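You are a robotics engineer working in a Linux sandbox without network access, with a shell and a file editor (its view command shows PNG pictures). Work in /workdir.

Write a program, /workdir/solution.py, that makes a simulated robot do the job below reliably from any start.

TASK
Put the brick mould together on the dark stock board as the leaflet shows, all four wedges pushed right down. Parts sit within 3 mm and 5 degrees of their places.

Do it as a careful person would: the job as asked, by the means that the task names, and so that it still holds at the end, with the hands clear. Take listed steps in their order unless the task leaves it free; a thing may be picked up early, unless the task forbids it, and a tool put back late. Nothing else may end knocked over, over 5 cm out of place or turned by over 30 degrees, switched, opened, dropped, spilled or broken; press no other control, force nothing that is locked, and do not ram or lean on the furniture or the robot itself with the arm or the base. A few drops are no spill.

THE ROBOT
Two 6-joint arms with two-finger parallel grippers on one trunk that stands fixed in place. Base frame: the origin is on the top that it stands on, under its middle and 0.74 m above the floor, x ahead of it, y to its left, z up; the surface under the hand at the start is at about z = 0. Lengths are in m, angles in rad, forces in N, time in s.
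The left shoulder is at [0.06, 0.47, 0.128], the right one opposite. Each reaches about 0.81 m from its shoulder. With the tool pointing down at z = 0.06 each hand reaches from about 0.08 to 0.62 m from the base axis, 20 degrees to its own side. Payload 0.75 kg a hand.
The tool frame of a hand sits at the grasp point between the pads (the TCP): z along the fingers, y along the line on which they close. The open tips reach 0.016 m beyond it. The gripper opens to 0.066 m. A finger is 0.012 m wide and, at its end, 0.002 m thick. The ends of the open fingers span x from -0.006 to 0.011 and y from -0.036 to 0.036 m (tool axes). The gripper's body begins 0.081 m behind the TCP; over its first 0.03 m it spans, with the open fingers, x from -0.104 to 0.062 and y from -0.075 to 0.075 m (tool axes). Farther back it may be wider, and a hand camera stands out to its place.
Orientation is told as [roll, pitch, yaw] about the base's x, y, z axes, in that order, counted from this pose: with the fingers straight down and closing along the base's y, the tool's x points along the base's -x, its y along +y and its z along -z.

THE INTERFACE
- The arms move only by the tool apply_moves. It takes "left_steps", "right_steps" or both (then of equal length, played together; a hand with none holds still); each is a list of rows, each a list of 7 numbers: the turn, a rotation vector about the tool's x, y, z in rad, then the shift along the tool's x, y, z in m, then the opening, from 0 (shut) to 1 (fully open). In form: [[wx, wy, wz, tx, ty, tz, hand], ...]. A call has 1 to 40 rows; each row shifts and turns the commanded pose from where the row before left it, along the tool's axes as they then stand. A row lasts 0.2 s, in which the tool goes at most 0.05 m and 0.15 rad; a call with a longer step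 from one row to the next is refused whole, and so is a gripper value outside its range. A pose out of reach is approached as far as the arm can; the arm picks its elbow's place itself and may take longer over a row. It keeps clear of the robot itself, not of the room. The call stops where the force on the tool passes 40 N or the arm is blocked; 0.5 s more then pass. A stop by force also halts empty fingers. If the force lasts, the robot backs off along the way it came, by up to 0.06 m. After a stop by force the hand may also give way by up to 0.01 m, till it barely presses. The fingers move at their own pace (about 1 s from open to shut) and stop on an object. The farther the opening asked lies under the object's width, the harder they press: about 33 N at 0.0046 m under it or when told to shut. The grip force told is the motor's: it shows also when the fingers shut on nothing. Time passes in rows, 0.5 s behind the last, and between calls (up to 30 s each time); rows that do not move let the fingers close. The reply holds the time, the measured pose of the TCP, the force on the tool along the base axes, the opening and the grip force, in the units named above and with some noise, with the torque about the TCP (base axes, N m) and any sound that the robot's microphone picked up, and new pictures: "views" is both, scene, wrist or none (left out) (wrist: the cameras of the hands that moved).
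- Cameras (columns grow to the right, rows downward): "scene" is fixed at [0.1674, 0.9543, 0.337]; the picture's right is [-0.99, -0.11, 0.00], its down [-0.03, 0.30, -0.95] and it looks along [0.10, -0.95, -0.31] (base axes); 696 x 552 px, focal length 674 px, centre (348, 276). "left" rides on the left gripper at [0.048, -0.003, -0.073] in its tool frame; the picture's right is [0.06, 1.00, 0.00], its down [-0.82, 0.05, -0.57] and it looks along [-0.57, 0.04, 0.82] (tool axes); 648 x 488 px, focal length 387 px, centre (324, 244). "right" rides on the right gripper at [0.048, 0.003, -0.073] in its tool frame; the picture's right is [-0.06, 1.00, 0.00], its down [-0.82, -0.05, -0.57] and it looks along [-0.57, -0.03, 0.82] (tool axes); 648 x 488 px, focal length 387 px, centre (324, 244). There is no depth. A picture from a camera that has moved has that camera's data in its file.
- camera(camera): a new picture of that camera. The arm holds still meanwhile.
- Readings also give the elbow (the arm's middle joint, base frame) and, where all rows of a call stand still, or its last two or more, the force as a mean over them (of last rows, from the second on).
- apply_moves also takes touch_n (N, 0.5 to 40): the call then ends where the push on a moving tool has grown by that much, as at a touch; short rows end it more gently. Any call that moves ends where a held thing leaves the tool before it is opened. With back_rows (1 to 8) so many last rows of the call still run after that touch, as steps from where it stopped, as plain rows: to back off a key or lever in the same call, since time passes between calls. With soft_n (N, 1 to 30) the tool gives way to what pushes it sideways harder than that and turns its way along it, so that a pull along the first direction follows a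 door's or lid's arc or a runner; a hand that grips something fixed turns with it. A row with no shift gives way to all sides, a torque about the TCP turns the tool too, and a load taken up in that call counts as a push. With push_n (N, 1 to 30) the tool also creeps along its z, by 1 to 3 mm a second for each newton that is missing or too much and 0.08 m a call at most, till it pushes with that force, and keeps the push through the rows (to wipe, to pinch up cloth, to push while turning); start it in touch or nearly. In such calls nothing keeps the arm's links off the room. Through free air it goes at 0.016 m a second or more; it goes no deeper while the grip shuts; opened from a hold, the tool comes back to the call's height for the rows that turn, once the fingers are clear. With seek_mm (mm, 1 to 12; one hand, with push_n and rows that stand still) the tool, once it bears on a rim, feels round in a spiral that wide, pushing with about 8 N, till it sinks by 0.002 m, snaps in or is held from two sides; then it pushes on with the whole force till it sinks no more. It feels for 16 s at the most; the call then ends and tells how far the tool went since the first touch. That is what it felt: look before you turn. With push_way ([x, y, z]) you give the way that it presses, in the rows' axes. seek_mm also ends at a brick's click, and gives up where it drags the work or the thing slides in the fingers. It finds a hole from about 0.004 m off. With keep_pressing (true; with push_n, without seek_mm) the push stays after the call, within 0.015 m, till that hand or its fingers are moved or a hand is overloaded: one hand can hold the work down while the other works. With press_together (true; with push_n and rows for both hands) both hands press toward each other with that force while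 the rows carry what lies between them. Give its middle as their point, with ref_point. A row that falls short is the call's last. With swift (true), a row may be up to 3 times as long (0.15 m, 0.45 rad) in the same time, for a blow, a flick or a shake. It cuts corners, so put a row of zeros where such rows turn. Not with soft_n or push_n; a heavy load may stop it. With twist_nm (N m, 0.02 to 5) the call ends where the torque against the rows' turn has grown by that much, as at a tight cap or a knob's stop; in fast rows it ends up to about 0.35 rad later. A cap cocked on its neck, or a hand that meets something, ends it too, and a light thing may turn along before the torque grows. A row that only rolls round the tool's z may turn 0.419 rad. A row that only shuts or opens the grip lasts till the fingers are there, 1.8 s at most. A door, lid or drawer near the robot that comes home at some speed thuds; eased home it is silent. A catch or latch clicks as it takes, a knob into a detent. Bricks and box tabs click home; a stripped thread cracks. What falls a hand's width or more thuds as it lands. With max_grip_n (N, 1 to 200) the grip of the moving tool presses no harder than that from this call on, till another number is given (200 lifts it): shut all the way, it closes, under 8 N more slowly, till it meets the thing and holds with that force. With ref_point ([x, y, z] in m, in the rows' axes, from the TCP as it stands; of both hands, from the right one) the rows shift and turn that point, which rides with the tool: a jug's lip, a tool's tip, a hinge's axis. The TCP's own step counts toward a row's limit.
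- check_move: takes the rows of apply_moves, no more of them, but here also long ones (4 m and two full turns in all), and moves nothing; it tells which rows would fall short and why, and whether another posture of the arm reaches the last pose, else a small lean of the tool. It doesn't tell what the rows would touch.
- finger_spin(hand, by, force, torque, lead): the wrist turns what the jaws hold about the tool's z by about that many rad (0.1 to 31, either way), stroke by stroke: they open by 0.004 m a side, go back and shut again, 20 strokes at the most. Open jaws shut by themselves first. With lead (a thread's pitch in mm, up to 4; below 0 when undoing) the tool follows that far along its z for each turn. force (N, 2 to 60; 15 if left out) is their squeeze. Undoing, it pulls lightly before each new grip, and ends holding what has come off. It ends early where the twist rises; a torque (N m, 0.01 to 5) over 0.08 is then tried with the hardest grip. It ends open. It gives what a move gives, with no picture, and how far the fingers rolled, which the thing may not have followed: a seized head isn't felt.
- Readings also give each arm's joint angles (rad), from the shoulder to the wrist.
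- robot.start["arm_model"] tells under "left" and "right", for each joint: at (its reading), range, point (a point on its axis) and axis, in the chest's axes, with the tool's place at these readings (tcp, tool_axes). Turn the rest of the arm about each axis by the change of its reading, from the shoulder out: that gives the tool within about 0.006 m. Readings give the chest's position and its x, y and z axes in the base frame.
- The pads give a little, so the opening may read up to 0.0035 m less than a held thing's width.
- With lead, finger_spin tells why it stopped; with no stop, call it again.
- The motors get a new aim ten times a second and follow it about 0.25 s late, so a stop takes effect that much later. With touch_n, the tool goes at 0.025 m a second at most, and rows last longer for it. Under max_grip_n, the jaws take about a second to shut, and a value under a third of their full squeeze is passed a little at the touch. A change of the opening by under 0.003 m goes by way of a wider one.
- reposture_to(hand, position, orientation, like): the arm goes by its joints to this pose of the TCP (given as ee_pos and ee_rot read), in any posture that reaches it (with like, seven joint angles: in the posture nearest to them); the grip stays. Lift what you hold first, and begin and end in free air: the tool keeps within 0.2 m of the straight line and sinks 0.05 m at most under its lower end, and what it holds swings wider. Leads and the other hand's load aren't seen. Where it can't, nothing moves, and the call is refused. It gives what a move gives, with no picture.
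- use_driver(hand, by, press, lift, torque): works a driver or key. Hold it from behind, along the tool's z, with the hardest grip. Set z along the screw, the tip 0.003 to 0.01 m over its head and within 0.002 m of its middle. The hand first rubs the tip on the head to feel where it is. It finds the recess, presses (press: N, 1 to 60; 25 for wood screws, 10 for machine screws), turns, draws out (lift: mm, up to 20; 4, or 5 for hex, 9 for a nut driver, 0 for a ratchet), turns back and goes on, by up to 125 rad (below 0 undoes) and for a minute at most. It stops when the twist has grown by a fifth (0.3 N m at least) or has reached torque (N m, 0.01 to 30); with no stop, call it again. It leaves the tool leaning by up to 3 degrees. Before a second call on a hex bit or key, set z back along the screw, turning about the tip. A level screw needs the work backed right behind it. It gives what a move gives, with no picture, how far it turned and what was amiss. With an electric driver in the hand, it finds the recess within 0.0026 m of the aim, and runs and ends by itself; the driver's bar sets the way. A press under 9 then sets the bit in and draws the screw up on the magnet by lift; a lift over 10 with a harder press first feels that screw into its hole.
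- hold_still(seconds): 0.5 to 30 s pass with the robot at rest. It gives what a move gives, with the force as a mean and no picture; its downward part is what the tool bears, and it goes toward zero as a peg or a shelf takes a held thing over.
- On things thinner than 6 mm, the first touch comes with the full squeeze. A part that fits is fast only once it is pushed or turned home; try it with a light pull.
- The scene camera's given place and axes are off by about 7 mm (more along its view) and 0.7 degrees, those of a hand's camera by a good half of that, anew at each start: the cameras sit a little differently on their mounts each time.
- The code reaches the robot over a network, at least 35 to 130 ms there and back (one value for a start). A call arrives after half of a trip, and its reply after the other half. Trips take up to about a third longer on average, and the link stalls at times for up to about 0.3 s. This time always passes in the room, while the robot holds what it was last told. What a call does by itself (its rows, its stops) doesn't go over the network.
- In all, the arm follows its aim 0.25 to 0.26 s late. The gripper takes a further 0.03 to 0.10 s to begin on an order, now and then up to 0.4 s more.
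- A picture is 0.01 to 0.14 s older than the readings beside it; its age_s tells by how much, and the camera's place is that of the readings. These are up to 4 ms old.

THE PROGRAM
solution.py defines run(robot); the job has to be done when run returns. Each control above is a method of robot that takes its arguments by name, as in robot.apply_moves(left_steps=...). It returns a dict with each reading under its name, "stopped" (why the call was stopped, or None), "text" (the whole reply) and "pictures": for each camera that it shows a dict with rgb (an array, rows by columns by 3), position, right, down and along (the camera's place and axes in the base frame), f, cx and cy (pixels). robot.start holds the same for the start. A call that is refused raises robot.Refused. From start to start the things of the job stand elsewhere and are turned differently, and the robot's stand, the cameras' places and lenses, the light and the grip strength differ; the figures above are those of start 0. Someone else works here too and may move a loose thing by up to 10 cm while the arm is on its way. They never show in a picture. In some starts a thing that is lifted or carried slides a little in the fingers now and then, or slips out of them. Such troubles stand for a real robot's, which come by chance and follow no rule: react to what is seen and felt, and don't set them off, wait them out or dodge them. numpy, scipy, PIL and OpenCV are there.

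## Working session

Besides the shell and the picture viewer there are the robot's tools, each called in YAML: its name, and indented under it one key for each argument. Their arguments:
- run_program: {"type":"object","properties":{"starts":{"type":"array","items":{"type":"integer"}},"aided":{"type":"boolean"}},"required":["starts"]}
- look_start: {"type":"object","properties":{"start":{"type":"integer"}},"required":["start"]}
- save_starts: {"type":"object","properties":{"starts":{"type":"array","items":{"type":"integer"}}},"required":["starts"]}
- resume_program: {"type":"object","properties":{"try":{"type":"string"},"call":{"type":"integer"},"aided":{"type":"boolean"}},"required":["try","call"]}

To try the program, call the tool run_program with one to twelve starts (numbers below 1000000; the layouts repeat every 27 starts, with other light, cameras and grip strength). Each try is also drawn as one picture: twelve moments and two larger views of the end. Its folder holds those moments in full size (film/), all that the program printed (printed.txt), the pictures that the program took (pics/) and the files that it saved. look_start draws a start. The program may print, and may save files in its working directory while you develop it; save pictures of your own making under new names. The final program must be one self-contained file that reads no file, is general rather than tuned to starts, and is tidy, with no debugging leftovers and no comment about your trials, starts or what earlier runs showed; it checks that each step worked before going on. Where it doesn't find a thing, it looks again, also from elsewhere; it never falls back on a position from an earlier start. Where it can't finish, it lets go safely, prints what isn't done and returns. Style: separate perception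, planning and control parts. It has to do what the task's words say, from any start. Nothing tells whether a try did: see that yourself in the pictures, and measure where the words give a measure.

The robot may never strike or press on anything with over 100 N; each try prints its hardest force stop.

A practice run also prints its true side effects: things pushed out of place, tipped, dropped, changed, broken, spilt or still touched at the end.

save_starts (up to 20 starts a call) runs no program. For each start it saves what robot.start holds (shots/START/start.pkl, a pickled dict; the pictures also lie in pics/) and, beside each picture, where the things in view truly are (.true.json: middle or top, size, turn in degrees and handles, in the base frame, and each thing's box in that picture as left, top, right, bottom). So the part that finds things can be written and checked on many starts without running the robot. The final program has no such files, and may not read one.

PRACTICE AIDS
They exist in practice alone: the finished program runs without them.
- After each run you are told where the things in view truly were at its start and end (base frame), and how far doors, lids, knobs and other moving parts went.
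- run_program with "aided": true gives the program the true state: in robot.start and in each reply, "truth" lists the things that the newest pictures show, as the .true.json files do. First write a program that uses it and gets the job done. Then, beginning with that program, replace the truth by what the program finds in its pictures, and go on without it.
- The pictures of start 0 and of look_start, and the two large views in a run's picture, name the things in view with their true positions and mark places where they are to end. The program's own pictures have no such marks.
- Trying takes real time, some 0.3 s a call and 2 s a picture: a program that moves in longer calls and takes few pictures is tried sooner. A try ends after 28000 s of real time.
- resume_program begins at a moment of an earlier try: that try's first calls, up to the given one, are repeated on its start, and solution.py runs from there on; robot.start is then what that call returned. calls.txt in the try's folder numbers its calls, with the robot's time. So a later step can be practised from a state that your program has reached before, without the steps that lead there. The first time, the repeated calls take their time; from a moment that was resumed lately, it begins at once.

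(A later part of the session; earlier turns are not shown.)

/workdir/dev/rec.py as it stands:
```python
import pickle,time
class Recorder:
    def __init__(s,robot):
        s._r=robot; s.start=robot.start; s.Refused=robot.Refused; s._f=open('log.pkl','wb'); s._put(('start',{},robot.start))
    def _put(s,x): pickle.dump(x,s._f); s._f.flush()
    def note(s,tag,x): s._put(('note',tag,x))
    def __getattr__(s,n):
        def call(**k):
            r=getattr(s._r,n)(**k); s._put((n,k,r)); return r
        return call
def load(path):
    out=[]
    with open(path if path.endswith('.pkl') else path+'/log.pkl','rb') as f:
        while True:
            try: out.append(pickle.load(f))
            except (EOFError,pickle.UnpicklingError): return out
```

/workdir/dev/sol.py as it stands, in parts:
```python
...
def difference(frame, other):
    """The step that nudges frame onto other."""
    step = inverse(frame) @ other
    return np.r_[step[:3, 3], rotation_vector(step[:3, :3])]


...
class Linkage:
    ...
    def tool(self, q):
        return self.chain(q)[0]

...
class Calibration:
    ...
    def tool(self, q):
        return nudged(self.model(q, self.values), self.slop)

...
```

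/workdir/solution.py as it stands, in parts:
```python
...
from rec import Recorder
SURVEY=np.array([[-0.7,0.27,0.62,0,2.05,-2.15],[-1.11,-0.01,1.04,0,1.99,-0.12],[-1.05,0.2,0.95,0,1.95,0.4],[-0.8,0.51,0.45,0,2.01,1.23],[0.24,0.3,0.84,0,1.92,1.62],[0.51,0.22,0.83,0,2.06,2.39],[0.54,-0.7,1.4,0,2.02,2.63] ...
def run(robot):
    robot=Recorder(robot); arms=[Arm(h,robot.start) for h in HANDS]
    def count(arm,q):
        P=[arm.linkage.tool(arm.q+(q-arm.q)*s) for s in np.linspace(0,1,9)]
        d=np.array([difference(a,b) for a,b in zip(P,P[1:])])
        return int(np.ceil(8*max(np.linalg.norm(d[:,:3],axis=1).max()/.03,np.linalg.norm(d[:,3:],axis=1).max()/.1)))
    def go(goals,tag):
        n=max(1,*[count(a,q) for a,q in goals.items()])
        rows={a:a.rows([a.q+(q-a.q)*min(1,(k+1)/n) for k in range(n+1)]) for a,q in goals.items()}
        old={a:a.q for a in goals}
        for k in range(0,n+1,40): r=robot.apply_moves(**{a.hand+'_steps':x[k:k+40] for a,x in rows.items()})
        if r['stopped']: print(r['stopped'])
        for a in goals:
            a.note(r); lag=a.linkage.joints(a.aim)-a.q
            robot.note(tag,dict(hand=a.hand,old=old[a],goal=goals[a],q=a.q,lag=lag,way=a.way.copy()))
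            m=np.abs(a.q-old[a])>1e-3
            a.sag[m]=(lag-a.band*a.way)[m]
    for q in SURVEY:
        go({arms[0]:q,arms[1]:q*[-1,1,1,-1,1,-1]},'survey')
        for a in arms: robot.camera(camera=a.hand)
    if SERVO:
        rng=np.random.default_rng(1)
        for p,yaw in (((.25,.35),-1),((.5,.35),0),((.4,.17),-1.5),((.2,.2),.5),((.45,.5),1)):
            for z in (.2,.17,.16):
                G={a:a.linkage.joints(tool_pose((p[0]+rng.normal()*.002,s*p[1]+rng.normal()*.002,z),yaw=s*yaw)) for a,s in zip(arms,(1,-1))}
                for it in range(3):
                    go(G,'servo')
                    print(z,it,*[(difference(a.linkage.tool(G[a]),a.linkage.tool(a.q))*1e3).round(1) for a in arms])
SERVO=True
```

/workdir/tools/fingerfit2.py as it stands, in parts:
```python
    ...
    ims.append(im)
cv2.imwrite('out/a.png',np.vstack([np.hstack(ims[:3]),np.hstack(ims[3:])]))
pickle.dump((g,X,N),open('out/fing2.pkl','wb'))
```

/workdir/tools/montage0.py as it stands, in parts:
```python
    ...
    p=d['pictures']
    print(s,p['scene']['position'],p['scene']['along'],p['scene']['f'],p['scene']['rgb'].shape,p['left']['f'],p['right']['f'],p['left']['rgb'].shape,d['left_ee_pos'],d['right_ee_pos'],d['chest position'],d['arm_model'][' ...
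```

run_program:
  starts: [0,1,2,3]
  aided: true

```text
start 0: the program crashed; ended at 26 s after 25 calls; force stops 0; side effects: none; picture: runs/009_start0/film.png
truly, at the start (base frame, m): frog block middle [0.162, -0.053, 0.01], turned -122.0 degrees; mould side middle [0.401, 0.188, 0.041], turned 2.0 degrees; mould end middle [0.218, 0.269, 0.041], turned -64.0 degrees; steel yoke middle [0.313, 0.415, 0.022], turned 20.0 degrees; wedge middle [0.414, 0.438, 0.031], turned -81.0 degrees; wedge middle [0.569, 0.248, 0.031], turned -145.0 degrees; mould side middle [0.406, -0.266, 0.041], turned 175.0 degrees; mould end middle [0.196, -0.21, 0.041], turned -97.0 degrees; steel yoke middle [0.249, -0.453, 0.022], turned -148.0 degrees; wedge middle [0.556, -0.346, 0.037], turned -105.0 degrees; wedge middle [0.395, -0.366, 0.031], turned -114.0 degrees; wedge holder middle [0.46, 0.295, 0.024], turned -90.0 degrees; wedge holder middle [0.549, -0.373, 0.024], turned -105.0 degrees; leaflet middle [0.703, 0.0, 0.133], turned -91.0 degrees
truly, at the end (base frame, m): frog block middle [0.162, -0.053, 0.01], turned -122.0 degrees; mould side middle [0.401, 0.188, 0.041], turned 2.0 degrees; mould end middle [0.218, 0.269, 0.041], turned -64.0 degrees; steel yoke middle [0.313, 0.415, 0.022], turned 20.0 degrees; wedge middle [0.414, 0.438, 0.031], turned -81.0 degrees; wedge middle [0.569, 0.248, 0.031], turned -145.0 degrees; mould side middle [0.406, -0.266, 0.041], turned 175.0 degrees; mould end middle [0.196, -0.21, 0.041], turned -97.0 degrees; steel yoke middle [0.249, -0.453, 0.022], turned -148.0 degrees; wedge middle [0.556, -0.346, 0.037], turned -105.0 degrees; wedge middle [0.395, -0.366, 0.031], turned -114.0 degrees
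Traceback (most recent call last):
  File "solution.py", line 31, in run
    go(G,'servo')
    ~~^^^^^^^^^^^
  File "solution.py", line 15, in go
    for k in range(0,n+1,40): r=robot.apply_moves(**{a.hand+'_steps':x[k:k+40] for a,x in rows.items()})
                                ~~~~~~~~~~~~~~~~~^^^^^^^^^^^^^^^^^^^^^^^^^^^^^^^^^^^^^^^^^^^^^^^^^^^^^^^
  File "/workdir/dev/rec.py", line 9, in call
    r=getattr(s._r,n)(**k); s._put((n,k,r)); return r
Refused: row 1 steps farther than a row can; nothing moved

start 1: the program crashed; ended at 25 s after 25 calls; force stops 0; side effects: none; picture: runs/009_start1/film.png
truly, at the start (base frame, m): frog block middle [0.145, 0.086, 0.01], turned 84.0 degrees; mould side middle [0.37, 0.307, 0.041], turned 1.0 degrees; mould end middle [0.198, 0.353, 0.041], turned -89.0 degrees; steel yoke middle [0.09, 0.235, 0.022], turned 89.0 degrees; wedge middle [0.28, 0.403, 0.031], turned 56.0 degrees; wedge middle [0.351, 0.378, 0.031], turned 23.0 degrees; mould side middle [0.281, -0.171, 0.041], turned -179.0 degrees; mould end middle [0.25, -0.24, 0.041], turned -115.0 degrees; steel yoke middle [0.263, -0.361, 0.022], turned -71.0 degrees; wedge middle [0.492, -0.285, 0.031], turned -143.0 degrees; wedge middle [0.497, -0.237, 0.031], turned -168.0 degrees; wedge holder middle [0.41, 0.395, 0.024], turned -90.0 degrees; wedge holder middle [0.41, -0.255, 0.024], turned -90.0 degrees; leaflet middle [0.622, 0.012, 0.133], turned -86.0 degrees
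truly, at the end (base frame, m): frog block middle [0.145, 0.086, 0.01], turned 84.0 degrees; mould side middle [0.37, 0.307, 0.041], turned 1.0 degrees; mould end middle [0.198, 0.353, 0.041], turned -89.0 degrees; steel yoke middle [0.09, 0.235, 0.022], turned 89.0 degrees; wedge middle [0.28, 0.403, 0.031], turned 56.0 degrees; wedge middle [0.351, 0.378, 0.031], turned 23.0 degrees; mould side middle [0.281, -0.171, 0.041], turned -179.0 degrees; mould end middle [0.25, -0.24, 0.041], turned -115.0 degrees; steel yoke middle [0.263, -0.361, 0.022], turned -71.0 degrees
Traceback (most recent call last):
  File "solution.py", line 31, in run
    go(G,'servo')
    ~~^^^^^^^^^^^
  File "solution.py", line 15, in go
    for k in range(0,n+1,40): r=robot.apply_moves(**{a.hand+'_steps':x[k:k+40] for a,x in rows.items()})
                                ~~~~~~~~~~~~~~~~~^^^^^^^^^^^^^^^^^^^^^^^^^^^^^^^^^^^^^^^^^^^^^^^^^^^^^^^
  File "/workdir/dev/rec.py", line 9, in call
    r=getattr(s._r,n)(**k); s._put((n,k,r)); return r
Refused: row 1 steps farther than a row can; nothing moved

start 2: the program crashed; ended at 25 s after 25 calls; force stops 0; side effects: none; picture: runs/009_start2/film.png
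truly, at the start (base frame, m): frog block middle [0.105, -0.025, 0.01], turned 100.0 degrees; mould side middle [0.307, 0.202, 0.041], turned 0.0 degrees; mould end middle [0.217, 0.269, 0.041], turned -101.0 degrees; steel yoke middle [0.197, -0.03, 0.022], turned -7.0 degrees; wedge middle [0.52, 0.288, 0.031], turned -172.0 degrees; wedge middle [0.325, 0.261, 0.036], turned -3.0 degrees; mould side middle [0.356, -0.261, 0.041], turned 179.0 degrees; mould end middle [0.242, -0.335, 0.041], turned -74.0 degrees; steel yoke middle [0.264, -0.469, 0.022], turned -59.0 degrees; wedge middle [0.499, -0.103, 0.031], turned -80.0 degrees; wedge middle [0.347, -0.369, 0.031], turned -33.0 degrees; wedge holder middle [0.41, -0.355, 0.024], turned -90.0 degrees; wedge holder middle [0.35, 0.316, 0.024], turned -95.0 degrees; leaflet middle [0.651, -0.069, 0.133], turned -90.0 degrees
truly, at the end (base frame, m): frog block middle [0.105, -0.025, 0.01], turned 100.0 degrees; mould side middle [0.307, 0.202, 0.041], turned 0.0 degrees; mould end middle [0.217, 0.269, 0.041], turned -101.0 degrees; steel yoke middle [0.197, -0.03, 0.022], turned -7.0 degrees; wedge middle [0.52, 0.288, 0.031], turned -172.0 degrees; wedge middle [0.325, 0.261, 0.036], turned -3.0 degrees; mould side middle [0.356, -0.261, 0.041], turned 179.0 degrees; mould end middle [0.242, -0.335, 0.041], turned -74.0 degrees; steel yoke middle [0.264, -0.469, 0.022], turned -59.0 degrees; wedge middle [0.499, -0.103, 0.031], turned -80.0 degrees; wedge middle [0.347, -0.369, 0.031], turned -33.0 degrees
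Traceback (most recent call last):
  File "solution.py", line 31, in run
    go(G,'servo')
    ~~^^^^^^^^^^^
  File "solution.py", line 15, in go
    for k in range(0,n+1,40): r=robot.apply_moves(**{a.hand+'_steps':x[k:k+40] for a,x in rows.items()})
                                ~~~~~~~~~~~~~~~~~^^^^^^^^^^^^^^^^^^^^^^^^^^^^^^^^^^^^^^^^^^^^^^^^^^^^^^^
  File "/workdir/dev/rec.py", line 9, in call
    r=getattr(s._r,n)(**k); s._put((n,k,r)); return r
Refused: row 1 steps farther than a row can; nothing moved

start 3: the program crashed; ended at 25 s after 25 calls; force stops 0; side effects: none; picture: runs/009_start3/film.png
truly, at the start (base frame, m): frog block middle [0.154, 0.092, 0.01], turned 99.0 degrees; mould side middle [0.336, 0.288, 0.041], turned 3.0 degrees; mould end middle [0.304, 0.373, 0.041], turned -75.0 degrees; steel yoke middle [0.286, 0.452, 0.022], turned -98.0 degrees; wedge middle [0.61, 0.457, 0.031], turned -46.0 degrees; wedge middle [0.533, 0.355, 0.031], turned -68.0 degrees; mould side middle [0.284, -0.159, 0.041], turned -178.0 degrees; mould end middle [0.218, -0.203, 0.041], turned -96.0 degrees; steel yoke middle [0.173, -0.327, 0.022], turned 47.0 degrees; wedge middle [0.494, -0.132, 0.031], turned -144.0 degrees; wedge middle [0.615, -0.161, 0.031], turned 64.0 degrees; wedge holder middle [0.46, 0.395, 0.024], turned -90.0 degrees; wedge holder middle [0.46, -0.255, 0.024], turned -90.0 degrees; leaflet middle [0.706, 0.182, 0.133], turned -89.0 degrees
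truly, at the end (base frame, m): frog block middle [0.154, 0.092, 0.01], turned 99.0 degrees; mould side middle [0.336, 0.288, 0.041], turned 3.0 degrees; mould end middle [0.304, 0.373, 0.041], turned -75.0 degrees; steel yoke middle [0.286, 0.452, 0.022], turned -98.0 degrees; wedge middle [0.61, 0.457, 0.031], turned -46.0 degrees; wedge middle [0.533, 0.355, 0.031], turned -68.0 degrees; mould side middle [0.284, -0.159, 0.041], turned -178.0 degrees; mould end middle [0.218, -0.203, 0.041], turned -96.0 degrees; steel yoke middle [0.173, -0.327, 0.022], turned 47.0 degrees; wedge middle [0.494, -0.132, 0.031], turned -144.0 degrees; wedge middle [0.615, -0.161, 0.031], turned 64.0 degrees
Traceback (most recent call last):
  File "solution.py", line 31, in run
    go(G,'servo')
    ~~^^^^^^^^^^^
  File "solution.py", line 15, in go
    for k in range(0,n+1,40): r=robot.apply_moves(**{a.hand+'_steps':x[k:k+40] for a,x in rows.items()})
                                ~~~~~~~~~~~~~~~~~^^^^^^^^^^^^^^^^^^^^^^^^^^^^^^^^^^^^^^^^^^^^^^^^^^^^^^^
  File "/workdir/dev/rec.py", line 9, in call
    r=getattr(s._r,n)(**k); s._put((n,k,r)); return r
Refused: row 1 steps farther than a row can; nothing moved
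```

```bash
ls /workdir/runs
```

```text
002_start1
004_start4
005_start4
006_start4
007_start4
008_start4
009_start0
009_start1
009_start2
009_start3
```

```bash
cd /workdir && export OMP_NUM_THREADS=1 OPENBLAS_NUM_THREADS=1 && ls -l --time-style=full-iso runs/009_start*/log.pkl runs/009_start*/solution.py | awk '{print $7,$9}'; python3 - <<'EOF'
import sys; sys.path.insert(0,'dev')
from rec import *; import numpy as np
np.set_printoptions(linewidth=200,suppress=True)
for s in (0,1):
  L=load(f'runs/009_start{s}')
  for h in ('left','right'):
    for n,t,x in L:
        if n=='note' and x['hand']==h: print(s,h,x['goal'].round(2),((x['q']-x['goal'])*1e3).round(0),(x['lag']*1e3).round(0),x['way'])
EOF
```

```text
05:34:23.746416027 runs/009_start0/log.pkl
05:33:29.186522625 runs/009_start0/solution.py
05:34:22.222416027 runs/009_start1/log.pkl
05:33:29.466253735 runs/009_start1/solution.py
05:34:23.634416027 runs/009_start2/log.pkl
05:33:29.405667465 runs/009_start2/solution.py
05:34:20.054416027 runs/009_start3/log.pkl
05:33:29.102107012 runs/009_start3/solution.py
0 left [-0.7   0.27  0.62  0.    2.05 -2.15] [ 11. -10.  16. -14.  -3.   4.] [-9. -8. -9. 14.  8. -7.] [ 1. -1.  1.  0.  1. -1.]
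0 left [-1.11 -0.01  1.04  0.    1.99 -0.12] [-20.  -5.  -8.  19.  -3. -14.] [ 6. -3. -1. -3.  1. 13.] [-1. -1.  1.  1. -1.  1.]
0 left [-1.05  0.2   0.95  0.    1.95  0.4 ] [-4.  8. -6. -2.  5. -0.] [14. 25. -9. -6. -4. 13.] [ 1.  1. -1. -1. -1.  1.]
0 left [-0.8   0.51  0.45  0.    2.01  1.23] [14. -4. 14. -8. -2. 11.] [ -0.  28. -23.   2.   8.   3.] [ 1.  1. -1. -1.  1.  1.]
0 left [0.24 0.3  0.84 0.   1.92 1.62] [ 26.  12.  -3. -21.  -0.  19.] [-26. -20.  -6.  27.  -2. -16.] [ 1. -1.  1.  1. -1.  1.]
0 left [0.51 0.22 0.83 0.   2.06 2.39] [ 2.  5. -2. -4. -2. -9.] [-28. -25. -18.  31.  10.  -7.] [ 1. -1. -1.  1.  1.  1.]
0 left [ 0.54 -0.7   1.4   0.    2.02  2.63] [ 631.   78.  -60. -284.   58.  429.] [-3801.   -34.    56.   186.   772. -3685.] [ 1. -1.  1.  1. -1.  1.]
0 left [0.99 0.31 1.09 0.   1.96 1.48] [ 170. -937.  250. -269.  114. 1552.] [-3975.   939.  -208.   455.   658. -5243.] [-1.  1. -1.  1. -1. -1.]
0 right [ 0.7   0.27  0.62 -0.    2.05  2.15] [-2.  7.  1. -1. -0. -4.] [ 4. 11. -8.  1.  5.  7.] [ 1.  1. -1.  0.  1.  1.]
0 right [ 1.11 -0.01  1.04 -0.    1.99  0.12] [ 19.  -9.   3. -11.  -1.  15.] [-14. -15.   3.  11.  -4. -15.] [ 1. -1.  1.  0. -1. -1.]
0 right [ 1.05  0.2   0.95 -0.    1.95 -0.4 ] [-11.  10.  -3.   4.  -2.  -6.] [-8. 11. -8.  9. -1. -8.] [-1.  1. -1.  1. -1. -1.]
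0 right [ 0.8   0.51  0.45 -0.    2.01 -1.23] [ -7. -14.  22.   2.  -3.  -5.] [ -2.  25. -30.   3.  12.  -4.] [-1.  1. -1. -1.  1. -1.]
0 right [-0.24  0.3   0.84 -0.    1.92 -1.62] [-12.  22. -29.  20.   7.  -6.] [ 11. -33.  13. -17.  -5.   2.] [-1. -1.  1. -1. -1. -1.]
0 right [-0.51  0.22  0.83 -0.    2.06 -2.39] [ -4. -14.  24.   6.  -2.  -1.] [ 15. -19. -11. -23.   7.   3.] [-1. -1.  1. -1.  1. -1.]
0 right [-0.54 -0.7   1.4  -0.    2.02 -2.63] [-432.   63.  -65.  189.   27. -283.] [3588.  -17.   54. -113.  813. 3511.] [-1. -1.  1. -1. -1. -1.]
0 right [-0.99  0.31  1.09 -0.    1.96 -1.48] [ -112.  -947.   246.   250.   110. -1523.] [3701.  966. -206. -363.  703. 5040.] [-1.  1. -1. -1. -1.  1.]
1 left [-0.7   0.27  0.62  0.    2.05 -2.15] [  3. -12.  22.  -0.  -8.   5.] [ -3.  -6. -29.   0.  13.  -8.] [ 0. -1. -1.  0.  1. -1.]
1 left [-1.11 -0.01  1.04  0.    1.99 -0.12] [-18.   6. -18.  10.   4. -13.] [ 12. -12.   2.  -9.  -1.  10.] [-1. -1.  1.  0. -1.  1.]
1 left [-1.05  0.2   0.95  0.    1.95  0.4 ] [  5.  15. -14.  -4.   8.  -1.] [12.  8.  2. -7. -9. 11.] [ 1.  1. -1. -1. -1.  1.]
1 left [-0.8   0.51  0.45  0.    2.01  1.23] [ 7. -1.  8.  1.  1. 10.] [ 5.  9. -5. -4. -0.  1.] [ 1.  1. -1.  1.  1.  1.]
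1 left [0.24 0.3  0.84 0.   1.92 1.62] [ 17.  -4.  14. -18. -12.   7.] [-12. -23.  -6.  14.   2.  -5.] [ 1. -1.  1.  1. -1.  1.]
1 left [0.51 0.22 0.83 0.   2.06 2.39] [  5.   5. -10.  -6.   8.   0.] [-17. -28. -10.  20.   4.  -6.] [ 1. -1. -1.  1.  1.  1.]
1 left [ 0.54 -0.7   1.4   0.    2.02  2.63] [ 467.   50.  -40. -208.   24.  314.] [-3625.    -9.    43.   145.   804. -3530.] [ 1. -1.  1.  1. -1.  1.]
1 left [0.99 0.31 1.09 0.   1.96 1.48] [ 138. -963.  271. -262.  102. 1532.] [-3768.   990.  -242.   407.   703. -5069.] [-1.  1. -1.  1. -1. -1.]
1 right [ 0.7   0.27  0.62 -0.    2.05  2.15] [-9. -3.  3.  9. -1. -5.] [  7. -15. -10.  -9.   6.   8.] [-1. -1. -1.  0.  1.  1.]
1 right [ 1.11 -0.01  1.04 -0.    1.99  0.12] [ 19. -10.   5. -17.  -6.  12.] [ -7.  -5.  -1.   7.   3. -10.] [ 1. -1.  1. -1. -1. -1.]
1 right [ 1.05  0.2   0.95 -0.    1.95 -0.4 ] [-5. 17. -3.  5.  3. -0.] [ -7.  14. -12.   5.  -1. -10.] [-1.  1. -1.  1. -1. -1.]
1 right [ 0.8   0.51  0.45 -0.    2.01 -1.23] [ -4.  -5.  13.   1.  -1. -10.] [ -3.  19. -25.   0.  10.   1.] [-1.  1. -1. -1.  1. -1.]
1 right [-0.24  0.3   0.84 -0.    1.92 -1.62] [-27.   1.   3.  24.  -7. -12.] [ 25. -18. -14. -24.   7.  13.] [-1. -1.  1. -1. -1. -1.]
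1 right [-0.51  0.22  0.83 -0.    2.06 -2.39] [ 7.  2. -4. -2.  0. 10.] [ 18. -21. -25. -22.  17.   3.] [-1. -1. -1. -1.  1. -1.]
1 right [-0.54 -0.7   1.4  -0.    2.02 -2.63] [-568.   75.  -62.  251.   49. -377.] [3727.  -27.   52. -182.  781. 3597.] [-1. -1.  1. -1. -1. -1.]
1 right [-0.99  0.31  1.09 -0.    1.96 -1.48] [ -231.  -941.   248.   300.   129. -1529.] [3963.  950. -211. -482.  652. 5132.] [ 1.  1. -1. -1. -1.  1.]
```

```bash
cd /workdir && python3 - <<'EOF'
s=open('solution.py').read()
s=s.replace('[0.54,-0.7,1.4,0,2.02,2.63]','[0.6,-0.3,1.45,0,2.03,2.6]')
s=s.replace("                    print(z,it,*[(difference(a.linkage.tool(G[a]),a.linkage.tool(a.q))*1e3).round(1) for a in arms])\n","")
s=s.replace("lag=lag,","lag=lag,aim=a.aim.copy(),")
s=s.replace("for z in (.2,.17,.16):","for z in (.21,.17,.16):").replace("(.5,.35),0","(.45,.38),0").replace("(.4,.17),-1.5","(.38,.17),-1.5")
open('solution.py','w').write(s)
EOF
```

```text
(no output)
```

run_program:
  starts: [0,2,10,14,16,20,24,7,21,5,3,9]
  aided: true

```text
start 0: the program ran to its end; ended at 92 s after 69 calls; force stops 1, the hardest at 40 N; side effects: none; picture: runs/010_start0/film.png
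truly, at the start (base frame, m): frog block middle [0.162, -0.053, 0.01], turned -122.0 degrees; mould side middle [0.401, 0.188, 0.041], turned 2.0 degrees; mould end middle [0.218, 0.269, 0.041], turned -64.0 degrees; steel yoke middle [0.313, 0.415, 0.022], turned 20.0 degrees; wedge middle [0.414, 0.438, 0.031], turned -81.0 degrees; wedge middle [0.569, 0.248, 0.031], turned -145.0 degrees; mould side middle [0.406, -0.266, 0.041], turned 175.0 degrees; mould end middle [0.196, -0.21, 0.041], turned -97.0 degrees; steel yoke middle [0.249, -0.453, 0.022], turned -148.0 degrees; wedge middle [0.556, -0.346, 0.037], turned -105.0 degrees; wedge middle [0.395, -0.366, 0.031], turned -114.0 degrees; wedge holder middle [0.46, 0.295, 0.024], turned -90.0 degrees; wedge holder middle [0.549, -0.373, 0.024], turned -105.0 degrees; leaflet middle [0.703, 0.0, 0.133], turned -91.0 degrees
truly, at the end (base frame, m): frog block middle [0.162, -0.053, 0.01], turned -122.0 degrees; mould side middle [0.401, 0.188, 0.041], turned 2.0 degrees; mould end middle [0.218, 0.269, 0.041], turned -64.0 degrees; steel yoke middle [0.313, 0.415, 0.022], turned 20.0 degrees; wedge middle [0.414, 0.438, 0.031], turned -81.0 degrees; wedge middle [0.569, 0.248, 0.031], turned -145.0 degrees; mould side middle [0.406, -0.266, 0.041], turned 175.0 degrees; mould end middle [0.196, -0.21, 0.041], turned -97.0 degrees; steel yoke middle [0.249, -0.453, 0.022], turned -148.0 degrees; wedge holder middle [0.549, -0.373, 0.024], turned -105.0 degrees; wedge holder middle [0.46, 0.295, 0.024], turned -90.0 degrees
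stopped in row 17 (right hand): the force on the tool passed its limit at 40 N (the readings are from after the stop); the commanded pose is now the measured one

start 2: the program ran to its end; ended at 88 s after 69 calls; force stops 0; side effects: none; picture: runs/010_start2/film.png
truly, at the start (base frame, m): frog block middle [0.105, -0.025, 0.01], turned 100.0 degrees; mould side middle [0.307, 0.202, 0.041], turned 0.0 degrees; mould end middle [0.217, 0.269, 0.041], turned -101.0 degrees; steel yoke middle [0.197, -0.03, 0.022], turned -7.0 degrees; wedge middle [0.52, 0.288, 0.031], turned -172.0 degrees; wedge middle [0.325, 0.261, 0.036], turned -3.0 degrees; mould side middle [0.356, -0.261, 0.041], turned 179.0 degrees; mould end middle [0.242, -0.335, 0.041], turned -74.0 degrees; steel yoke middle [0.264, -0.469, 0.022], turned -59.0 degrees; wedge middle [0.499, -0.103, 0.031], turned -80.0 degrees; wedge middle [0.347, -0.369, 0.031], turned -33.0 degrees; wedge holder middle [0.41, -0.355, 0.024], turned -90.0 degrees; wedge holder middle [0.35, 0.316, 0.024], turned -95.0 degrees; leaflet middle [0.651, -0.069, 0.133], turned -90.0 degrees
truly, at the end (base frame, m): frog block middle [0.105, -0.025, 0.01], turned 100.0 degrees; mould side middle [0.307, 0.202, 0.041], turned 0.0 degrees; mould end middle [0.217, 0.269, 0.041], turned -101.0 degrees; steel yoke middle [0.197, -0.03, 0.022], turned -7.0 degrees; wedge middle [0.52, 0.288, 0.031], turned -172.0 degrees; wedge middle [0.325, 0.261, 0.036], turned -3.0 degrees; mould side middle [0.356, -0.261, 0.041], turned 179.0 degrees; mould end middle [0.242, -0.335, 0.041], turned -74.0 degrees; steel yoke middle [0.264, -0.469, 0.022], turned -59.0 degrees; wedge middle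 [0.499, -0.103, 0.031], turned -80.0 degrees; wedge middle [0.347, -0.369, 0.031], turned -33.0 degrees; wedge holder middle [0.41, -0.355, 0.024], turned -90.0 degrees; wedge holder middle [0.35, 0.316, 0.024], turned -95.0 degrees

start 10: the program ran to its end; ended at 95 s after 69 calls; force stops 1, the hardest at 40 N; side effects: none; picture: runs/010_start10/film.png
truly, at the start (base frame, m): frog block middle [0.159, 0.092, 0.01], turned -43.0 degrees; mould side middle [0.358, 0.31, 0.041], turned 0.0 degrees; mould end middle [0.242, 0.36, 0.041], turned -105.0 degrees; steel yoke middle [0.345, 0.229, 0.022], turned -61.0 degrees; wedge middle [0.566, 0.364, 0.031], turned 145.0 degrees; wedge middle [0.522, 0.409, 0.031], turned -111.0 degrees; mould side middle [0.418, -0.163, 0.041], turned 177.0 degrees; mould end middle [0.197, -0.232, 0.041], turned -92.0 degrees; steel yoke middle [0.293, -0.322, 0.022], turned 62.0 degrees; wedge middle [0.606, -0.223, 0.031], turned 129.0 degrees; wedge middle [0.477, -0.396, 0.031], turned -162.0 degrees; wedge holder middle [0.46, -0.255, 0.024], turned -90.0 degrees; wedge holder middle [0.46, 0.395, 0.024], turned -90.0 degrees; leaflet middle [0.672, 0.083, 0.133], turned -93.0 degrees
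truly, at the end (base frame, m): frog block middle [0.159, 0.092, 0.01], turned -43.0 degrees; mould side middle [0.358, 0.31, 0.041], turned 0.0 degrees; mould end middle [0.242, 0.36, 0.041], turned -105.0 degrees; steel yoke middle [0.345, 0.229, 0.022], turned -61.0 degrees; wedge middle [0.566, 0.364, 0.031], turned 145.0 degrees; wedge middle [0.522, 0.409, 0.031], turned -111.0 degrees; mould side middle [0.418, -0.163, 0.041], turned 177.0 degrees; mould end middle [0.197, -0.232, 0.041], turned -92.0 degrees; steel yoke middle [0.293, -0.322, 0.022], turned 62.0 degrees; wedge middle [0.477, -0.396, 0.031], turned -162.0 degrees; wedge holder middle [0.46, 0.395, 0.024], turned -90.0 degrees; wedge holder middle [0.46, -0.255, 0.024], turned -90.0 degrees
stopped in row 13 (right hand): the arm was blocked (hand on something outside); the commanded pose is now the measured one
stopped in row 17 (right hand): the force on the tool passed its limit at 40 N (the readings are from after the stop); the commanded pose is now the measured one

start 14: the program ran to its end; ended at 93 s after 69 calls; force stops 0; side effects: none; picture: runs/010_start14/film.png
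truly, at the start (base frame, m): frog block middle [0.492, -0.043, 0.01], turned -110.0 degrees; mould side middle [0.357, 0.212, 0.041], turned 2.0 degrees; mould end middle [0.174, 0.278, 0.041], turned -119.0 degrees; steel yoke middle [0.347, 0.453, 0.022], turned 46.0 degrees; wedge middle [0.449, 0.353, 0.036], turned 158.0 degrees; wedge middle [0.269, 0.321, 0.031], turned -31.0 degrees; mould side middle [0.357, -0.268, 0.041], turned 177.0 degrees; mould end middle [0.137, -0.191, 0.041], turned -87.0 degrees; steel yoke middle [0.56, -0.452, 0.022], turned 166.0 degrees; wedge middle [0.244, -0.368, 0.031], turned 117.0 degrees; wedge middle [0.544, -0.319, 0.031], turned -165.0 degrees; wedge holder middle [0.41, -0.355, 0.024], turned -90.0 degrees; wedge holder middle [0.434, 0.298, 0.024], turned -108.0 degrees; leaflet middle [0.666, -0.03, 0.133], turned -90.0 degrees
truly, at the end (base frame, m): frog block middle [0.492, -0.043, 0.01], turned -110.0 degrees; mould side middle [0.357, 0.212, 0.041], turned 2.0 degrees; mould end middle [0.174, 0.278, 0.041], turned -119.0 degrees; steel yoke middle [0.347, 0.453, 0.022], turned 46.0 degrees; wedge middle [0.449, 0.353, 0.036], turned 158.0 degrees; wedge middle [0.269, 0.321, 0.031], turned -31.0 degrees; mould side middle [0.357, -0.268, 0.041], turned 177.0 degrees; mould end middle [0.137, -0.191, 0.041], turned -87.0 degrees; steel yoke middle [0.56, -0.452, 0.022], turned 166.0 degrees; wedge middle [0.244, -0.368, 0.031], turned 117.0 degrees; wedge middle [0.544, -0.319, 0.031], turned -165.0 degrees; wedge holder middle [0.41, -0.355, 0.024], turned -90.0 degrees; wedge holder middle [0.434, 0.298, 0.024], turned -108.0 degrees

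start 16: the program ran to its end; ended at 92 s after 69 calls; force stops 0; side effects: none; picture: runs/010_start16/film.png
truly, at the start (base frame, m): frog block middle [0.178, -0.158, 0.01], turned 92.0 degrees; mould side middle [0.405, 0.103, 0.041], turned -1.0 degrees; mould end middle [0.274, 0.187, 0.041], turned -82.0 degrees; steel yoke middle [0.174, 0.304, 0.022], turned 101.0 degrees; wedge middle [0.514, 0.155, 0.031], turned 175.0 degrees; wedge middle [0.54, -0.033, 0.031], turned -95.0 degrees; mould side middle [0.375, -0.376, 0.041], turned -178.0 degrees; mould end middle [0.274, -0.475, 0.041], turned -82.0 degrees; steel yoke middle [0.466, -0.254, 0.022], turned -32.0 degrees; wedge middle [0.542, -0.427, 0.031], turned -108.0 degrees; wedge middle [0.559, -0.482, 0.031], turned -5.0 degrees; wedge holder middle [0.46, 0.195, 0.024], turned -90.0 degrees; wedge holder middle [0.46, -0.455, 0.024], turned -90.0 degrees
truly, at the end (base frame, m): frog block middle [0.178, -0.158, 0.01], turned 92.0 degrees; mould side middle [0.405, 0.103, 0.041], turned -1.0 degrees; mould end middle [0.274, 0.187, 0.041], turned -82.0 degrees; steel yoke middle [0.174, 0.304, 0.022], turned 101.0 degrees; wedge middle [0.514, 0.155, 0.031], turned 175.0 degrees; wedge middle [0.54, -0.033, 0.031], turned -95.0 degrees; mould side middle [0.375, -0.376, 0.041], turned -178.0 degrees; mould end middle [0.274, -0.475, 0.041], turned -82.0 degrees; steel yoke middle [0.466, -0.254, 0.022], turned -32.0 degrees; wedge middle [0.542, -0.427, 0.031], turned -108.0 degrees; wedge middle [0.559, -0.482, 0.031], turned -5.0 degrees; wedge holder middle [0.46, -0.455, 0.024], turned -90.0 degrees; wedge holder middle [0.46, 0.195, 0.024], turned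 -90.0 degrees; leaflet middle [0.692, -0.18, 0.133], turned -94.0 degrees

start 20: the program crashed; ended at 71 s after 54 calls; force stops 1, the hardest at 56 N; side effects: none; picture: runs/010_start20/film.png
truly, at the start (base frame, m): frog block middle [0.179, 0.032, 0.01], turned 92.0 degrees; mould side middle [0.347, 0.337, 0.041], turned 1.0 degrees; mould end middle [0.239, 0.429, 0.041], turned -100.0 degrees; steel yoke middle [0.274, 0.59, 0.022], turned -110.0 degrees; wedge middle [0.6, 0.483, 0.031], turned -83.0 degrees; wedge middle [0.54, 0.395, 0.031], turned -92.0 degrees; mould side middle [0.308, -0.099, 0.041], turned -179.0 degrees; mould end middle [0.288, -0.162, 0.041], turned -91.0 degrees; steel yoke middle [0.238, -0.282, 0.022], turned 107.0 degrees; wedge middle [0.322, -0.337, 0.008], turned 20.0 degrees; wedge middle [0.495, -0.322, 0.031], turned -71.0 degrees; wedge holder middle [0.446, -0.209, 0.024], turned -112.0 degrees; wedge holder middle [0.41, 0.445, 0.024], turned -90.0 degrees; leaflet middle [0.643, 0.016, 0.133], turned -87.0 degrees
truly, at the end (base frame, m): frog block middle [0.179, 0.032, 0.01], turned 92.0 degrees; mould side middle [0.347, 0.337, 0.041], turned 1.0 degrees; mould end middle [0.239, 0.429, 0.041], turned -100.0 degrees; steel yoke middle [0.274, 0.59, 0.022], turned -110.0 degrees; wedge middle [0.6, 0.483, 0.031], turned -83.0 degrees; wedge middle [0.54, 0.395, 0.031], turned -92.0 degrees; mould side middle [0.308, -0.099, 0.041], turned -179.0 degrees; mould end middle [0.288, -0.162, 0.041], turned -91.0 degrees; steel yoke middle [0.238, -0.282, 0.022], turned 107.0 degrees; wedge middle [0.322, -0.337, 0.008], turned 20.0 degrees; wedge middle [0.495, -0.322, 0.031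], turned -71.0 degrees; wedge holder middle [0.446, -0.209, 0.024], turned -112.0 degrees; wedge holder middle [0.41, 0.445, 0.024], turned -90.0 degrees
stopped in row 8 (right hand): the force on the tool passed its limit at 56 N (the readings are from after the stop); the commanded pose is now the measured one
stopped in row 10 (right hand): the arm was blocked (upper arm on something outside); the commanded pose is now the measured one
Traceback (most recent call last):
  File "solution.py", line 31, in run
    go(G,'servo')
    ~~^^^^^^^^^^^
  File "solution.py", line 15, in go
    for k in range(0,n+1,40): r=robot.apply_moves(**{a.hand+'_steps':x[k:k+40] for a,x in rows.items()})
                                ~~~~~~~~~~~~~~~~~^^^^^^^^^^^^^^^^^^^^^^^^^^^^^^^^^^^^^^^^^^^^^^^^^^^^^^^
  File "/workdir/dev/rec.py", line 9, in call
    r=getattr(s._r,n)(**k); s._put((n,k,r)); return r
Refused: row 1 steps farther than a row can; nothing moved

start 24: the program ran to its end; ended at 95 s after 69 calls; force stops 1, the hardest at 46 N; side effects: none; picture: runs/010_start24/film.png
truly, at the start (base frame, m): frog block middle [0.219, -0.064, 0.01], turned -109.0 degrees; mould side middle [0.376, 0.253, 0.041], turned 5.0 degrees; mould end middle [0.241, 0.314, 0.041], turned -104.0 degrees; steel yoke middle [0.313, 0.496, 0.022], turned -33.0 degrees; wedge middle [0.529, 0.398, 0.031], turned 70.0 degrees; wedge middle [0.448, 0.328, 0.036], turned 9.0 degrees; mould side middle [0.367, -0.209, 0.041], turned -176.0 degrees; mould end middle [0.264, -0.283, 0.041], turned -79.0 degrees; steel yoke middle [0.233, -0.335, 0.022], turned -88.0 degrees; wedge middle [0.394, -0.259, 0.031], turned 17.0 degrees; wedge middle [0.596, -0.288, 0.031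], turned 178.0 degrees; wedge holder middle [0.46, -0.305, 0.024], turned -90.0 degrees; wedge holder middle [0.477, 0.343, 0.024], turned -87.0 degrees; leaflet middle [0.686, 0.07, 0.133], turned -86.0 degrees
truly, at the end (base frame, m): frog block middle [0.219, -0.064, 0.01], turned -109.0 degrees; mould side middle [0.376, 0.253, 0.041], turned 5.0 degrees; mould end middle [0.241, 0.314, 0.041], turned -104.0 degrees; steel yoke middle [0.313, 0.496, 0.022], turned -33.0 degrees; wedge middle [0.529, 0.398, 0.031], turned 70.0 degrees; wedge middle [0.448, 0.328, 0.036], turned 9.0 degrees; mould side middle [0.367, -0.209, 0.041], turned -176.0 degrees; mould end middle [0.264, -0.283, 0.041], turned -79.0 degrees; steel yoke middle [0.233, -0.335, 0.022], turned -88.0 degrees; wedge middle [0.596, -0.288, 0.031], turned 178.0 degrees; wedge holder middle [0.477, 0.343, 0.024], turned -87.0 degrees; wedge holder middle [0.46, -0.305, 0.024], turned -90.0 degrees
stopped in row 15 (right hand): the force on the tool passed its limit at 46 N (the readings are from after the stop); the commanded pose is now the measured one

start 7: the program ran to its end; ended at 94 s after 69 calls; force stops 0; side effects: none; picture: runs/010_start7/film.png
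truly, at the start (base frame, m): frog block middle [0.112, -0.127, 0.01], turned -57.0 degrees; mould side middle [0.326, 0.093, 0.041], turned 9.0 degrees; mould end middle [0.357, 0.213, 0.041], turned -77.0 degrees; steel yoke middle [0.196, 0.289, 0.022], turned -29.0 degrees; wedge middle [0.293, 0.278, 0.031], turned 29.0 degrees; wedge middle [0.532, 0.129, 0.031], turned -45.0 degrees; mould side middle [0.265, -0.355, 0.041], turned -178.0 degrees; mould end middle [0.304, -0.452, 0.041], turned -102.0 degrees; steel yoke middle [0.22, -0.576, 0.022], turned -30.0 degrees; wedge middle [0.504, -0.367, 0.031], turned -117.0 degrees; wedge middle [0.392, -0.512, 0.031], turned -109.0 degrees; wedge holder middle [0.46, -0.455, 0.024], turned -90.0 degrees; wedge holder middle [0.46, 0.195, 0.024], turned -90.0 degrees; leaflet middle [0.679, -0.229, 0.133], turned -95.0 degrees
truly, at the end (base frame, m): frog block middle [0.112, -0.127, 0.01], turned -57.0 degrees; mould side middle [0.326, 0.093, 0.041], turned 9.0 degrees; mould end middle [0.357, 0.213, 0.041], turned -77.0 degrees; steel yoke middle [0.196, 0.289, 0.022], turned -29.0 degrees; wedge middle [0.293, 0.278, 0.031], turned 29.0 degrees; wedge middle [0.532, 0.129, 0.031], turned -45.0 degrees; mould side middle [0.265, -0.355, 0.041], turned -178.0 degrees; mould end middle [0.304, -0.452, 0.041], turned -102.0 degrees; steel yoke middle [0.22, -0.576, 0.022], turned -30.0 degrees; wedge middle [0.392, -0.512, 0.031], turned -109.0 degrees; wedge holder middle [0.46, -0.455, 0.024], turned -90.0 degrees; wedge holder middle [0.46, 0.195, 0.024], turned -90.0 degrees; leaflet middle [0.679, -0.229, 0.133], turned -95.0 degrees

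start 21: the program ran to its end; ended at 89 s after 69 calls; force stops 0; side effects: none; picture: runs/010_start21/film.png
truly, at the start (base frame, m): frog block middle [0.119, -0.143, 0.01], turned -143.0 degrees; mould side middle [0.366, 0.094, 0.041], turned 3.0 degrees; mould end middle [0.207, 0.166, 0.041], turned -97.0 degrees; steel yoke middle [0.235, 0.336, 0.022], turned -157.0 degrees; wedge middle [0.325, 0.164, 0.031], turned 113.0 degrees; wedge middle [0.353, 0.256, 0.031], turned -121.0 degrees; mould side middle [0.354, -0.358, 0.041], turned -179.0 degrees; mould end middle [0.216, -0.433, 0.041], turned -119.0 degrees; steel yoke middle [0.315, -0.621, 0.022], turned 67.0 degrees; wedge middle [0.532, -0.403, 0.031], turned -102.0 degrees; wedge middle [0.545, -0.447, 0.031], turned -52.0 degrees; wedge holder middle [0.46, -0.455, 0.024], turned -90.0 degrees; wedge holder middle [0.46, 0.195, 0.024], turned -90.0 degrees; leaflet middle [0.678, -0.174, 0.133], turned -86.0 degrees
truly, at the end (base frame, m): frog block middle [0.119, -0.143, 0.01], turned -143.0 degrees; mould side middle [0.366, 0.094, 0.041], turned 3.0 degrees; mould end middle [0.207, 0.166, 0.041], turned -97.0 degrees; steel yoke middle [0.235, 0.336, 0.022], turned -157.0 degrees; wedge middle [0.325, 0.164, 0.031], turned 113.0 degrees; wedge middle [0.353, 0.256, 0.031], turned -121.0 degrees; mould side middle [0.354, -0.358, 0.041], turned -179.0 degrees; mould end middle [0.216, -0.433, 0.041], turned -119.0 degrees; steel yoke middle [0.315, -0.621, 0.022], turned 67.0 degrees; wedge middle [0.532, -0.403, 0.031], turned -102.0 degrees; wedge middle [0.545, -0.447, 0.031], turned -52.0 degrees; wedge holder middle [0.46, -0.455, 0.024], turned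 -90.0 degrees; wedge holder middle [0.46, 0.195, 0.024], turned -90.0 degrees; leaflet middle [0.678, -0.174, 0.133], turned -86.0 degrees

start 5: the program ran to its end; ended at 93 s after 69 calls; force stops 1, the hardest at 40 N; side effects: none; picture: runs/010_start5/film.png
truly, at the start (base frame, m): frog block middle [0.137, 0.065, 0.01], turned 72.0 degrees; mould side middle [0.306, 0.195, 0.041], turned 0.0 degrees; mould end middle [0.167, 0.264, 0.041], turned -91.0 degrees; steel yoke middle [0.217, 0.418, 0.022], turned 9.0 degrees; wedge middle [0.463, 0.326, 0.031], turned 128.0 degrees; wedge middle [0.466, 0.116, 0.031], turned -145.0 degrees; mould side middle [0.287, -0.256, 0.041], turned -178.0 degrees; mould end middle [0.203, -0.353, 0.041], turned -65.0 degrees; steel yoke middle [0.335, -0.396, 0.022], turned 177.0 degrees; wedge middle [0.527, -0.36, 0.031], turned -7.0 degrees; wedge middle [0.277, -0.436, 0.031], turned 3.0 degrees; leaflet middle [0.613, -0.039, 0.133], turned -93.0 degrees; wedge holder middle [0.41, 0.295, 0.024], turned -90.0 degrees; wedge holder middle [0.41, -0.355, 0.024], turned -90.0 degrees
truly, at the end (base frame, m): frog block middle [0.137, 0.065, 0.01], turned 72.0 degrees; mould side middle [0.306, 0.195, 0.041], turned 0.0 degrees; mould end middle [0.167, 0.264, 0.041], turned -91.0 degrees; steel yoke middle [0.217, 0.418, 0.022], turned 9.0 degrees; wedge middle [0.463, 0.326, 0.031], turned 128.0 degrees; wedge middle [0.466, 0.116, 0.031], turned -145.0 degrees; mould side middle [0.287, -0.256, 0.041], turned -178.0 degrees; mould end middle [0.203, -0.353, 0.041], turned -65.0 degrees; steel yoke middle [0.335, -0.396, 0.022], turned 177.0 degrees; wedge middle [0.527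, -0.36, 0.031], turned -7.0 degrees; wedge middle [0.277, -0.436, 0.031], turned 3.0 degrees; wedge holder middle [0.41, -0.355, 0.024], turned -90.0 degrees; wedge holder middle [0.41, 0.295, 0.024], turned -90.0 degrees
stopped in row 17 (right hand): the force on the tool passed its limit at 40 N (the readings are from after the stop); the commanded pose is now the measured one

start 3: the program crashed; ended at 45 s after 35 calls; force stops 1, the hardest at 60 N; side effects: none; picture: runs/010_start3/film.png
truly, at the start (base frame, m): frog block middle [0.154, 0.092, 0.01], turned 99.0 degrees; mould side middle [0.336, 0.288, 0.041], turned 3.0 degrees; mould end middle [0.304, 0.373, 0.041], turned -75.0 degrees; steel yoke middle [0.286, 0.452, 0.022], turned -98.0 degrees; wedge middle [0.61, 0.457, 0.031], turned -46.0 degrees; wedge middle [0.533, 0.355, 0.031], turned -68.0 degrees; mould side middle [0.284, -0.159, 0.041], turned -178.0 degrees; mould end middle [0.218, -0.203, 0.041], turned -96.0 degrees; steel yoke middle [0.173, -0.327, 0.022], turned 47.0 degrees; wedge middle [0.494, -0.132, 0.031], turned -144.0 degrees; wedge middle [0.615, -0.161, 0.031], turned 64.0 degrees; wedge holder middle [0.46, 0.395, 0.024], turned -90.0 degrees; wedge holder middle [0.46, -0.255, 0.024], turned -90.0 degrees; leaflet middle [0.706, 0.182, 0.133], turned -89.0 degrees
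truly, at the end (base frame, m): frog block middle [0.154, 0.092, 0.01], turned 99.0 degrees; mould side middle [0.336, 0.288, 0.041], turned 3.0 degrees; mould end middle [0.304, 0.373, 0.041], turned -75.0 degrees; steel yoke middle [0.286, 0.452, 0.022], turned -98.0 degrees; wedge middle [0.61, 0.457, 0.031], turned -46.0 degrees; wedge middle [0.533, 0.355, 0.031], turned -68.0 degrees; mould side middle [0.284, -0.159, 0.041], turned -178.0 degrees; mould end middle [0.218, -0.203, 0.041], turned -96.0 degrees; steel yoke middle [0.173, -0.327, 0.022], turned 47.0 degrees; wedge middle [0.494, -0.132, 0.031], turned -144.0 degrees; wedge middle [0.615, -0.161, 0.031], turned 64.0 degrees; wedge holder middle [0.46, 0.395, 0.024], turned -90.0 degrees; wedge holder middle [0.46, -0.255, 0.024], turned -90.0 degrees; leaflet middle [0.706, 0.182, 0.133], turned -89.0 degrees
stopped in row 13 (right hand): the force on the tool passed its limit at 60 N (the readings are from after the stop); the commanded pose is now the measured one
Traceback (most recent call last):
  File "solution.py", line 31, in run
    go(G,'servo')
    ~~^^^^^^^^^^^
  File "solution.py", line 15, in go
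    for k in range(0,n+1,40): r=robot.apply_moves(**{a.hand+'_steps':x[k:k+40] for a,x in rows.items()})
                                ~~~~~~~~~~~~~~~~~^^^^^^^^^^^^^^^^^^^^^^^^^^^^^^^^^^^^^^^^^^^^^^^^^^^^^^^
  File "/workdir/dev/rec.py", line 9, in call
    r=getattr(s._r,n)(**k); s._put((n,k,r)); return r
Refused: row 1 steps farther than a row can; nothing moved

start 9: the program ran to its end; ended at 88 s after 69 calls; force stops 0; side effects: none; picture: runs/010_start9/film.png
truly, at the start (base frame, m): frog block middle [0.15, -0.129, 0.01], turned 77.0 degrees; mould side middle [0.32, 0.201, 0.041], turned -2.0 degrees; mould end middle [0.269, 0.303, 0.041], turned -96.0 degrees; steel yoke middle [0.24, 0.382, 0.022], turned 114.0 degrees; wedge middle [0.408, 0.437, 0.031], turned -170.0 degrees; wedge middle [0.475, 0.349, 0.031], turned -41.0 degrees; mould side middle [0.282, -0.254, 0.041], turned -178.0 degrees; mould end middle [0.136, -0.308, 0.041], turned -93.0 degrees; steel yoke middle [0.323, -0.447, 0.022], turned -99.0 degrees; wedge middle [0.486, -0.216, 0.031], turned 169.0 degrees; wedge middle [0.266, -0.325, 0.031], turned 54.0 degrees; wedge holder middle [0.41, -0.355, 0.024], turned -90.0 degrees; wedge holder middle [0.41, 0.295, 0.024], turned -90.0 degrees; leaflet middle [0.641, -0.026, 0.133], turned -92.0 degrees
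truly, at the end (base frame, m): frog block middle [0.15, -0.129, 0.01], turned 77.0 degrees; mould side middle [0.32, 0.201, 0.041], turned -2.0 degrees; mould end middle [0.269, 0.303, 0.041], turned -96.0 degrees; steel yoke middle [0.24, 0.382, 0.022], turned 114.0 degrees; wedge middle [0.408, 0.437, 0.031], turned -170.0 degrees; wedge middle [0.475, 0.349, 0.031], turned -41.0 degrees; mould side middle [0.282, -0.254, 0.041], turned -178.0 degrees; mould end middle [0.136, -0.308, 0.041], turned -93.0 degrees; steel yoke middle [0.323, -0.447, 0.022], turned -99.0 degrees; wedge middle [0.266, -0.325, 0.031], turned 54.0 degrees; wedge holder middle [0.41, -0.355, 0.024], turned -90.0 degrees; wedge holder middle [0.41, 0.295, 0.024], turned -90.0 degrees
```

```bash
ls /workdir/runs
```

```text
002_start1
004_start4
005_start4
006_start4
007_start4
008_start4
009_start0
009_start1
009_start2
009_start3
010_start0
010_start10
010_start14
010_start16
010_start2
010_start20
010_start21
010_start24
010_start3
010_start5
010_start7
010_start9
```

```bash
cd /workdir && export OMP_NUM_THREADS=1 OPENBLAS_NUM_THREADS=1 && python3 - <<'EOF'
import sys; sys.path.insert(0,'dev')
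from rec import *; import numpy as np,cv2
np.set_printoptions(linewidth=200,suppress=True)
for s in (0,10,20,24,5,3):
  L=[x for x in load(f'runs/010_start{s}') if x[0]!='note']
  for i,(n,k,r) in enumerate(L):
      if r['stopped']: print(s,i,r['right_ee_pos'],r['right_ee_rot'],r['right_ft_force'],r['right_elbow'],r['stopped'][:70])
ims=[]
for s in (3,20,10,24,1,6,8,12,15):
    im=cv2.imread(f'shots/{s}/pics/000_scene.png'); im=cv2.resize(im,(620,490)); cv2.putText(im,str(s),(5,30),0,1,(255,255,255),2); ims.append(im)
cv2.imwrite('out/a.png',np.vstack([np.hstack(ims[i:i+3]) for i in (0,3,6)]))
EOF
```

```text
0 22 [0.2591, -0.7509, 0.2691] [0.239, 0.023, 0.531] [0.8, 0.4, 3.6] [0.1149, -0.548, 0.4187] stopped in row 17 (right hand): the force on the tool passed its limit
10 22 [0.2567, -0.6747, 0.3127] [0.157, -0.059, 1.025] [2.3, -2.5, 4.3] [0.0791, -0.4903, 0.433] stopped in row 13 (right hand): the arm was blocked (hand on something
10 61 [0.4237, -0.6177, 0.1827] [0.11, 0.128, -0.937] [2.5, -2.1, 2.8] [0.155, -0.518, 0.415] stopped in row 17 (right hand): the force on the tool passed its limit
20 22 [0.2414, -0.6199, 0.3345] [0.082, -0.088, 1.429] [-0.3, 4.3, 3.5] [0.042, -0.4539, 0.4328] stopped in row 8 (right hand): the force on the tool passed its limit 
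20 25 [0.1377, -0.3808, 0.2821] [-0.108, -0.007, 1.084] [3.7, 0.5, 0.3] [-0.026, -0.6161, 0.3831] stopped in row 10 (right hand): the arm was blocked (upper arm on some
24 22 [0.2621, -0.7129, 0.2915] [0.222, -0.03, 0.798] [-0.6, 1.0, 0.3] [0.1021, -0.521, 0.4269] stopped in row 15 (right hand): the force on the tool passed its limit
5 22 [0.2592, -0.7446, 0.2719] [0.248, 0.014, 0.543] [1.5, -1.0, 1.7] [0.1138, -0.5449, 0.42] stopped in row 17 (right hand): the force on the tool passed its limit
3 22 [0.2618, -0.6706, 0.3147] [0.156, -0.07, 0.987] [-6.9, 10.9, 0.6] [0.0799, -0.49, 0.4329] stopped in row 13 (right hand): the force on the tool passed its limit
```

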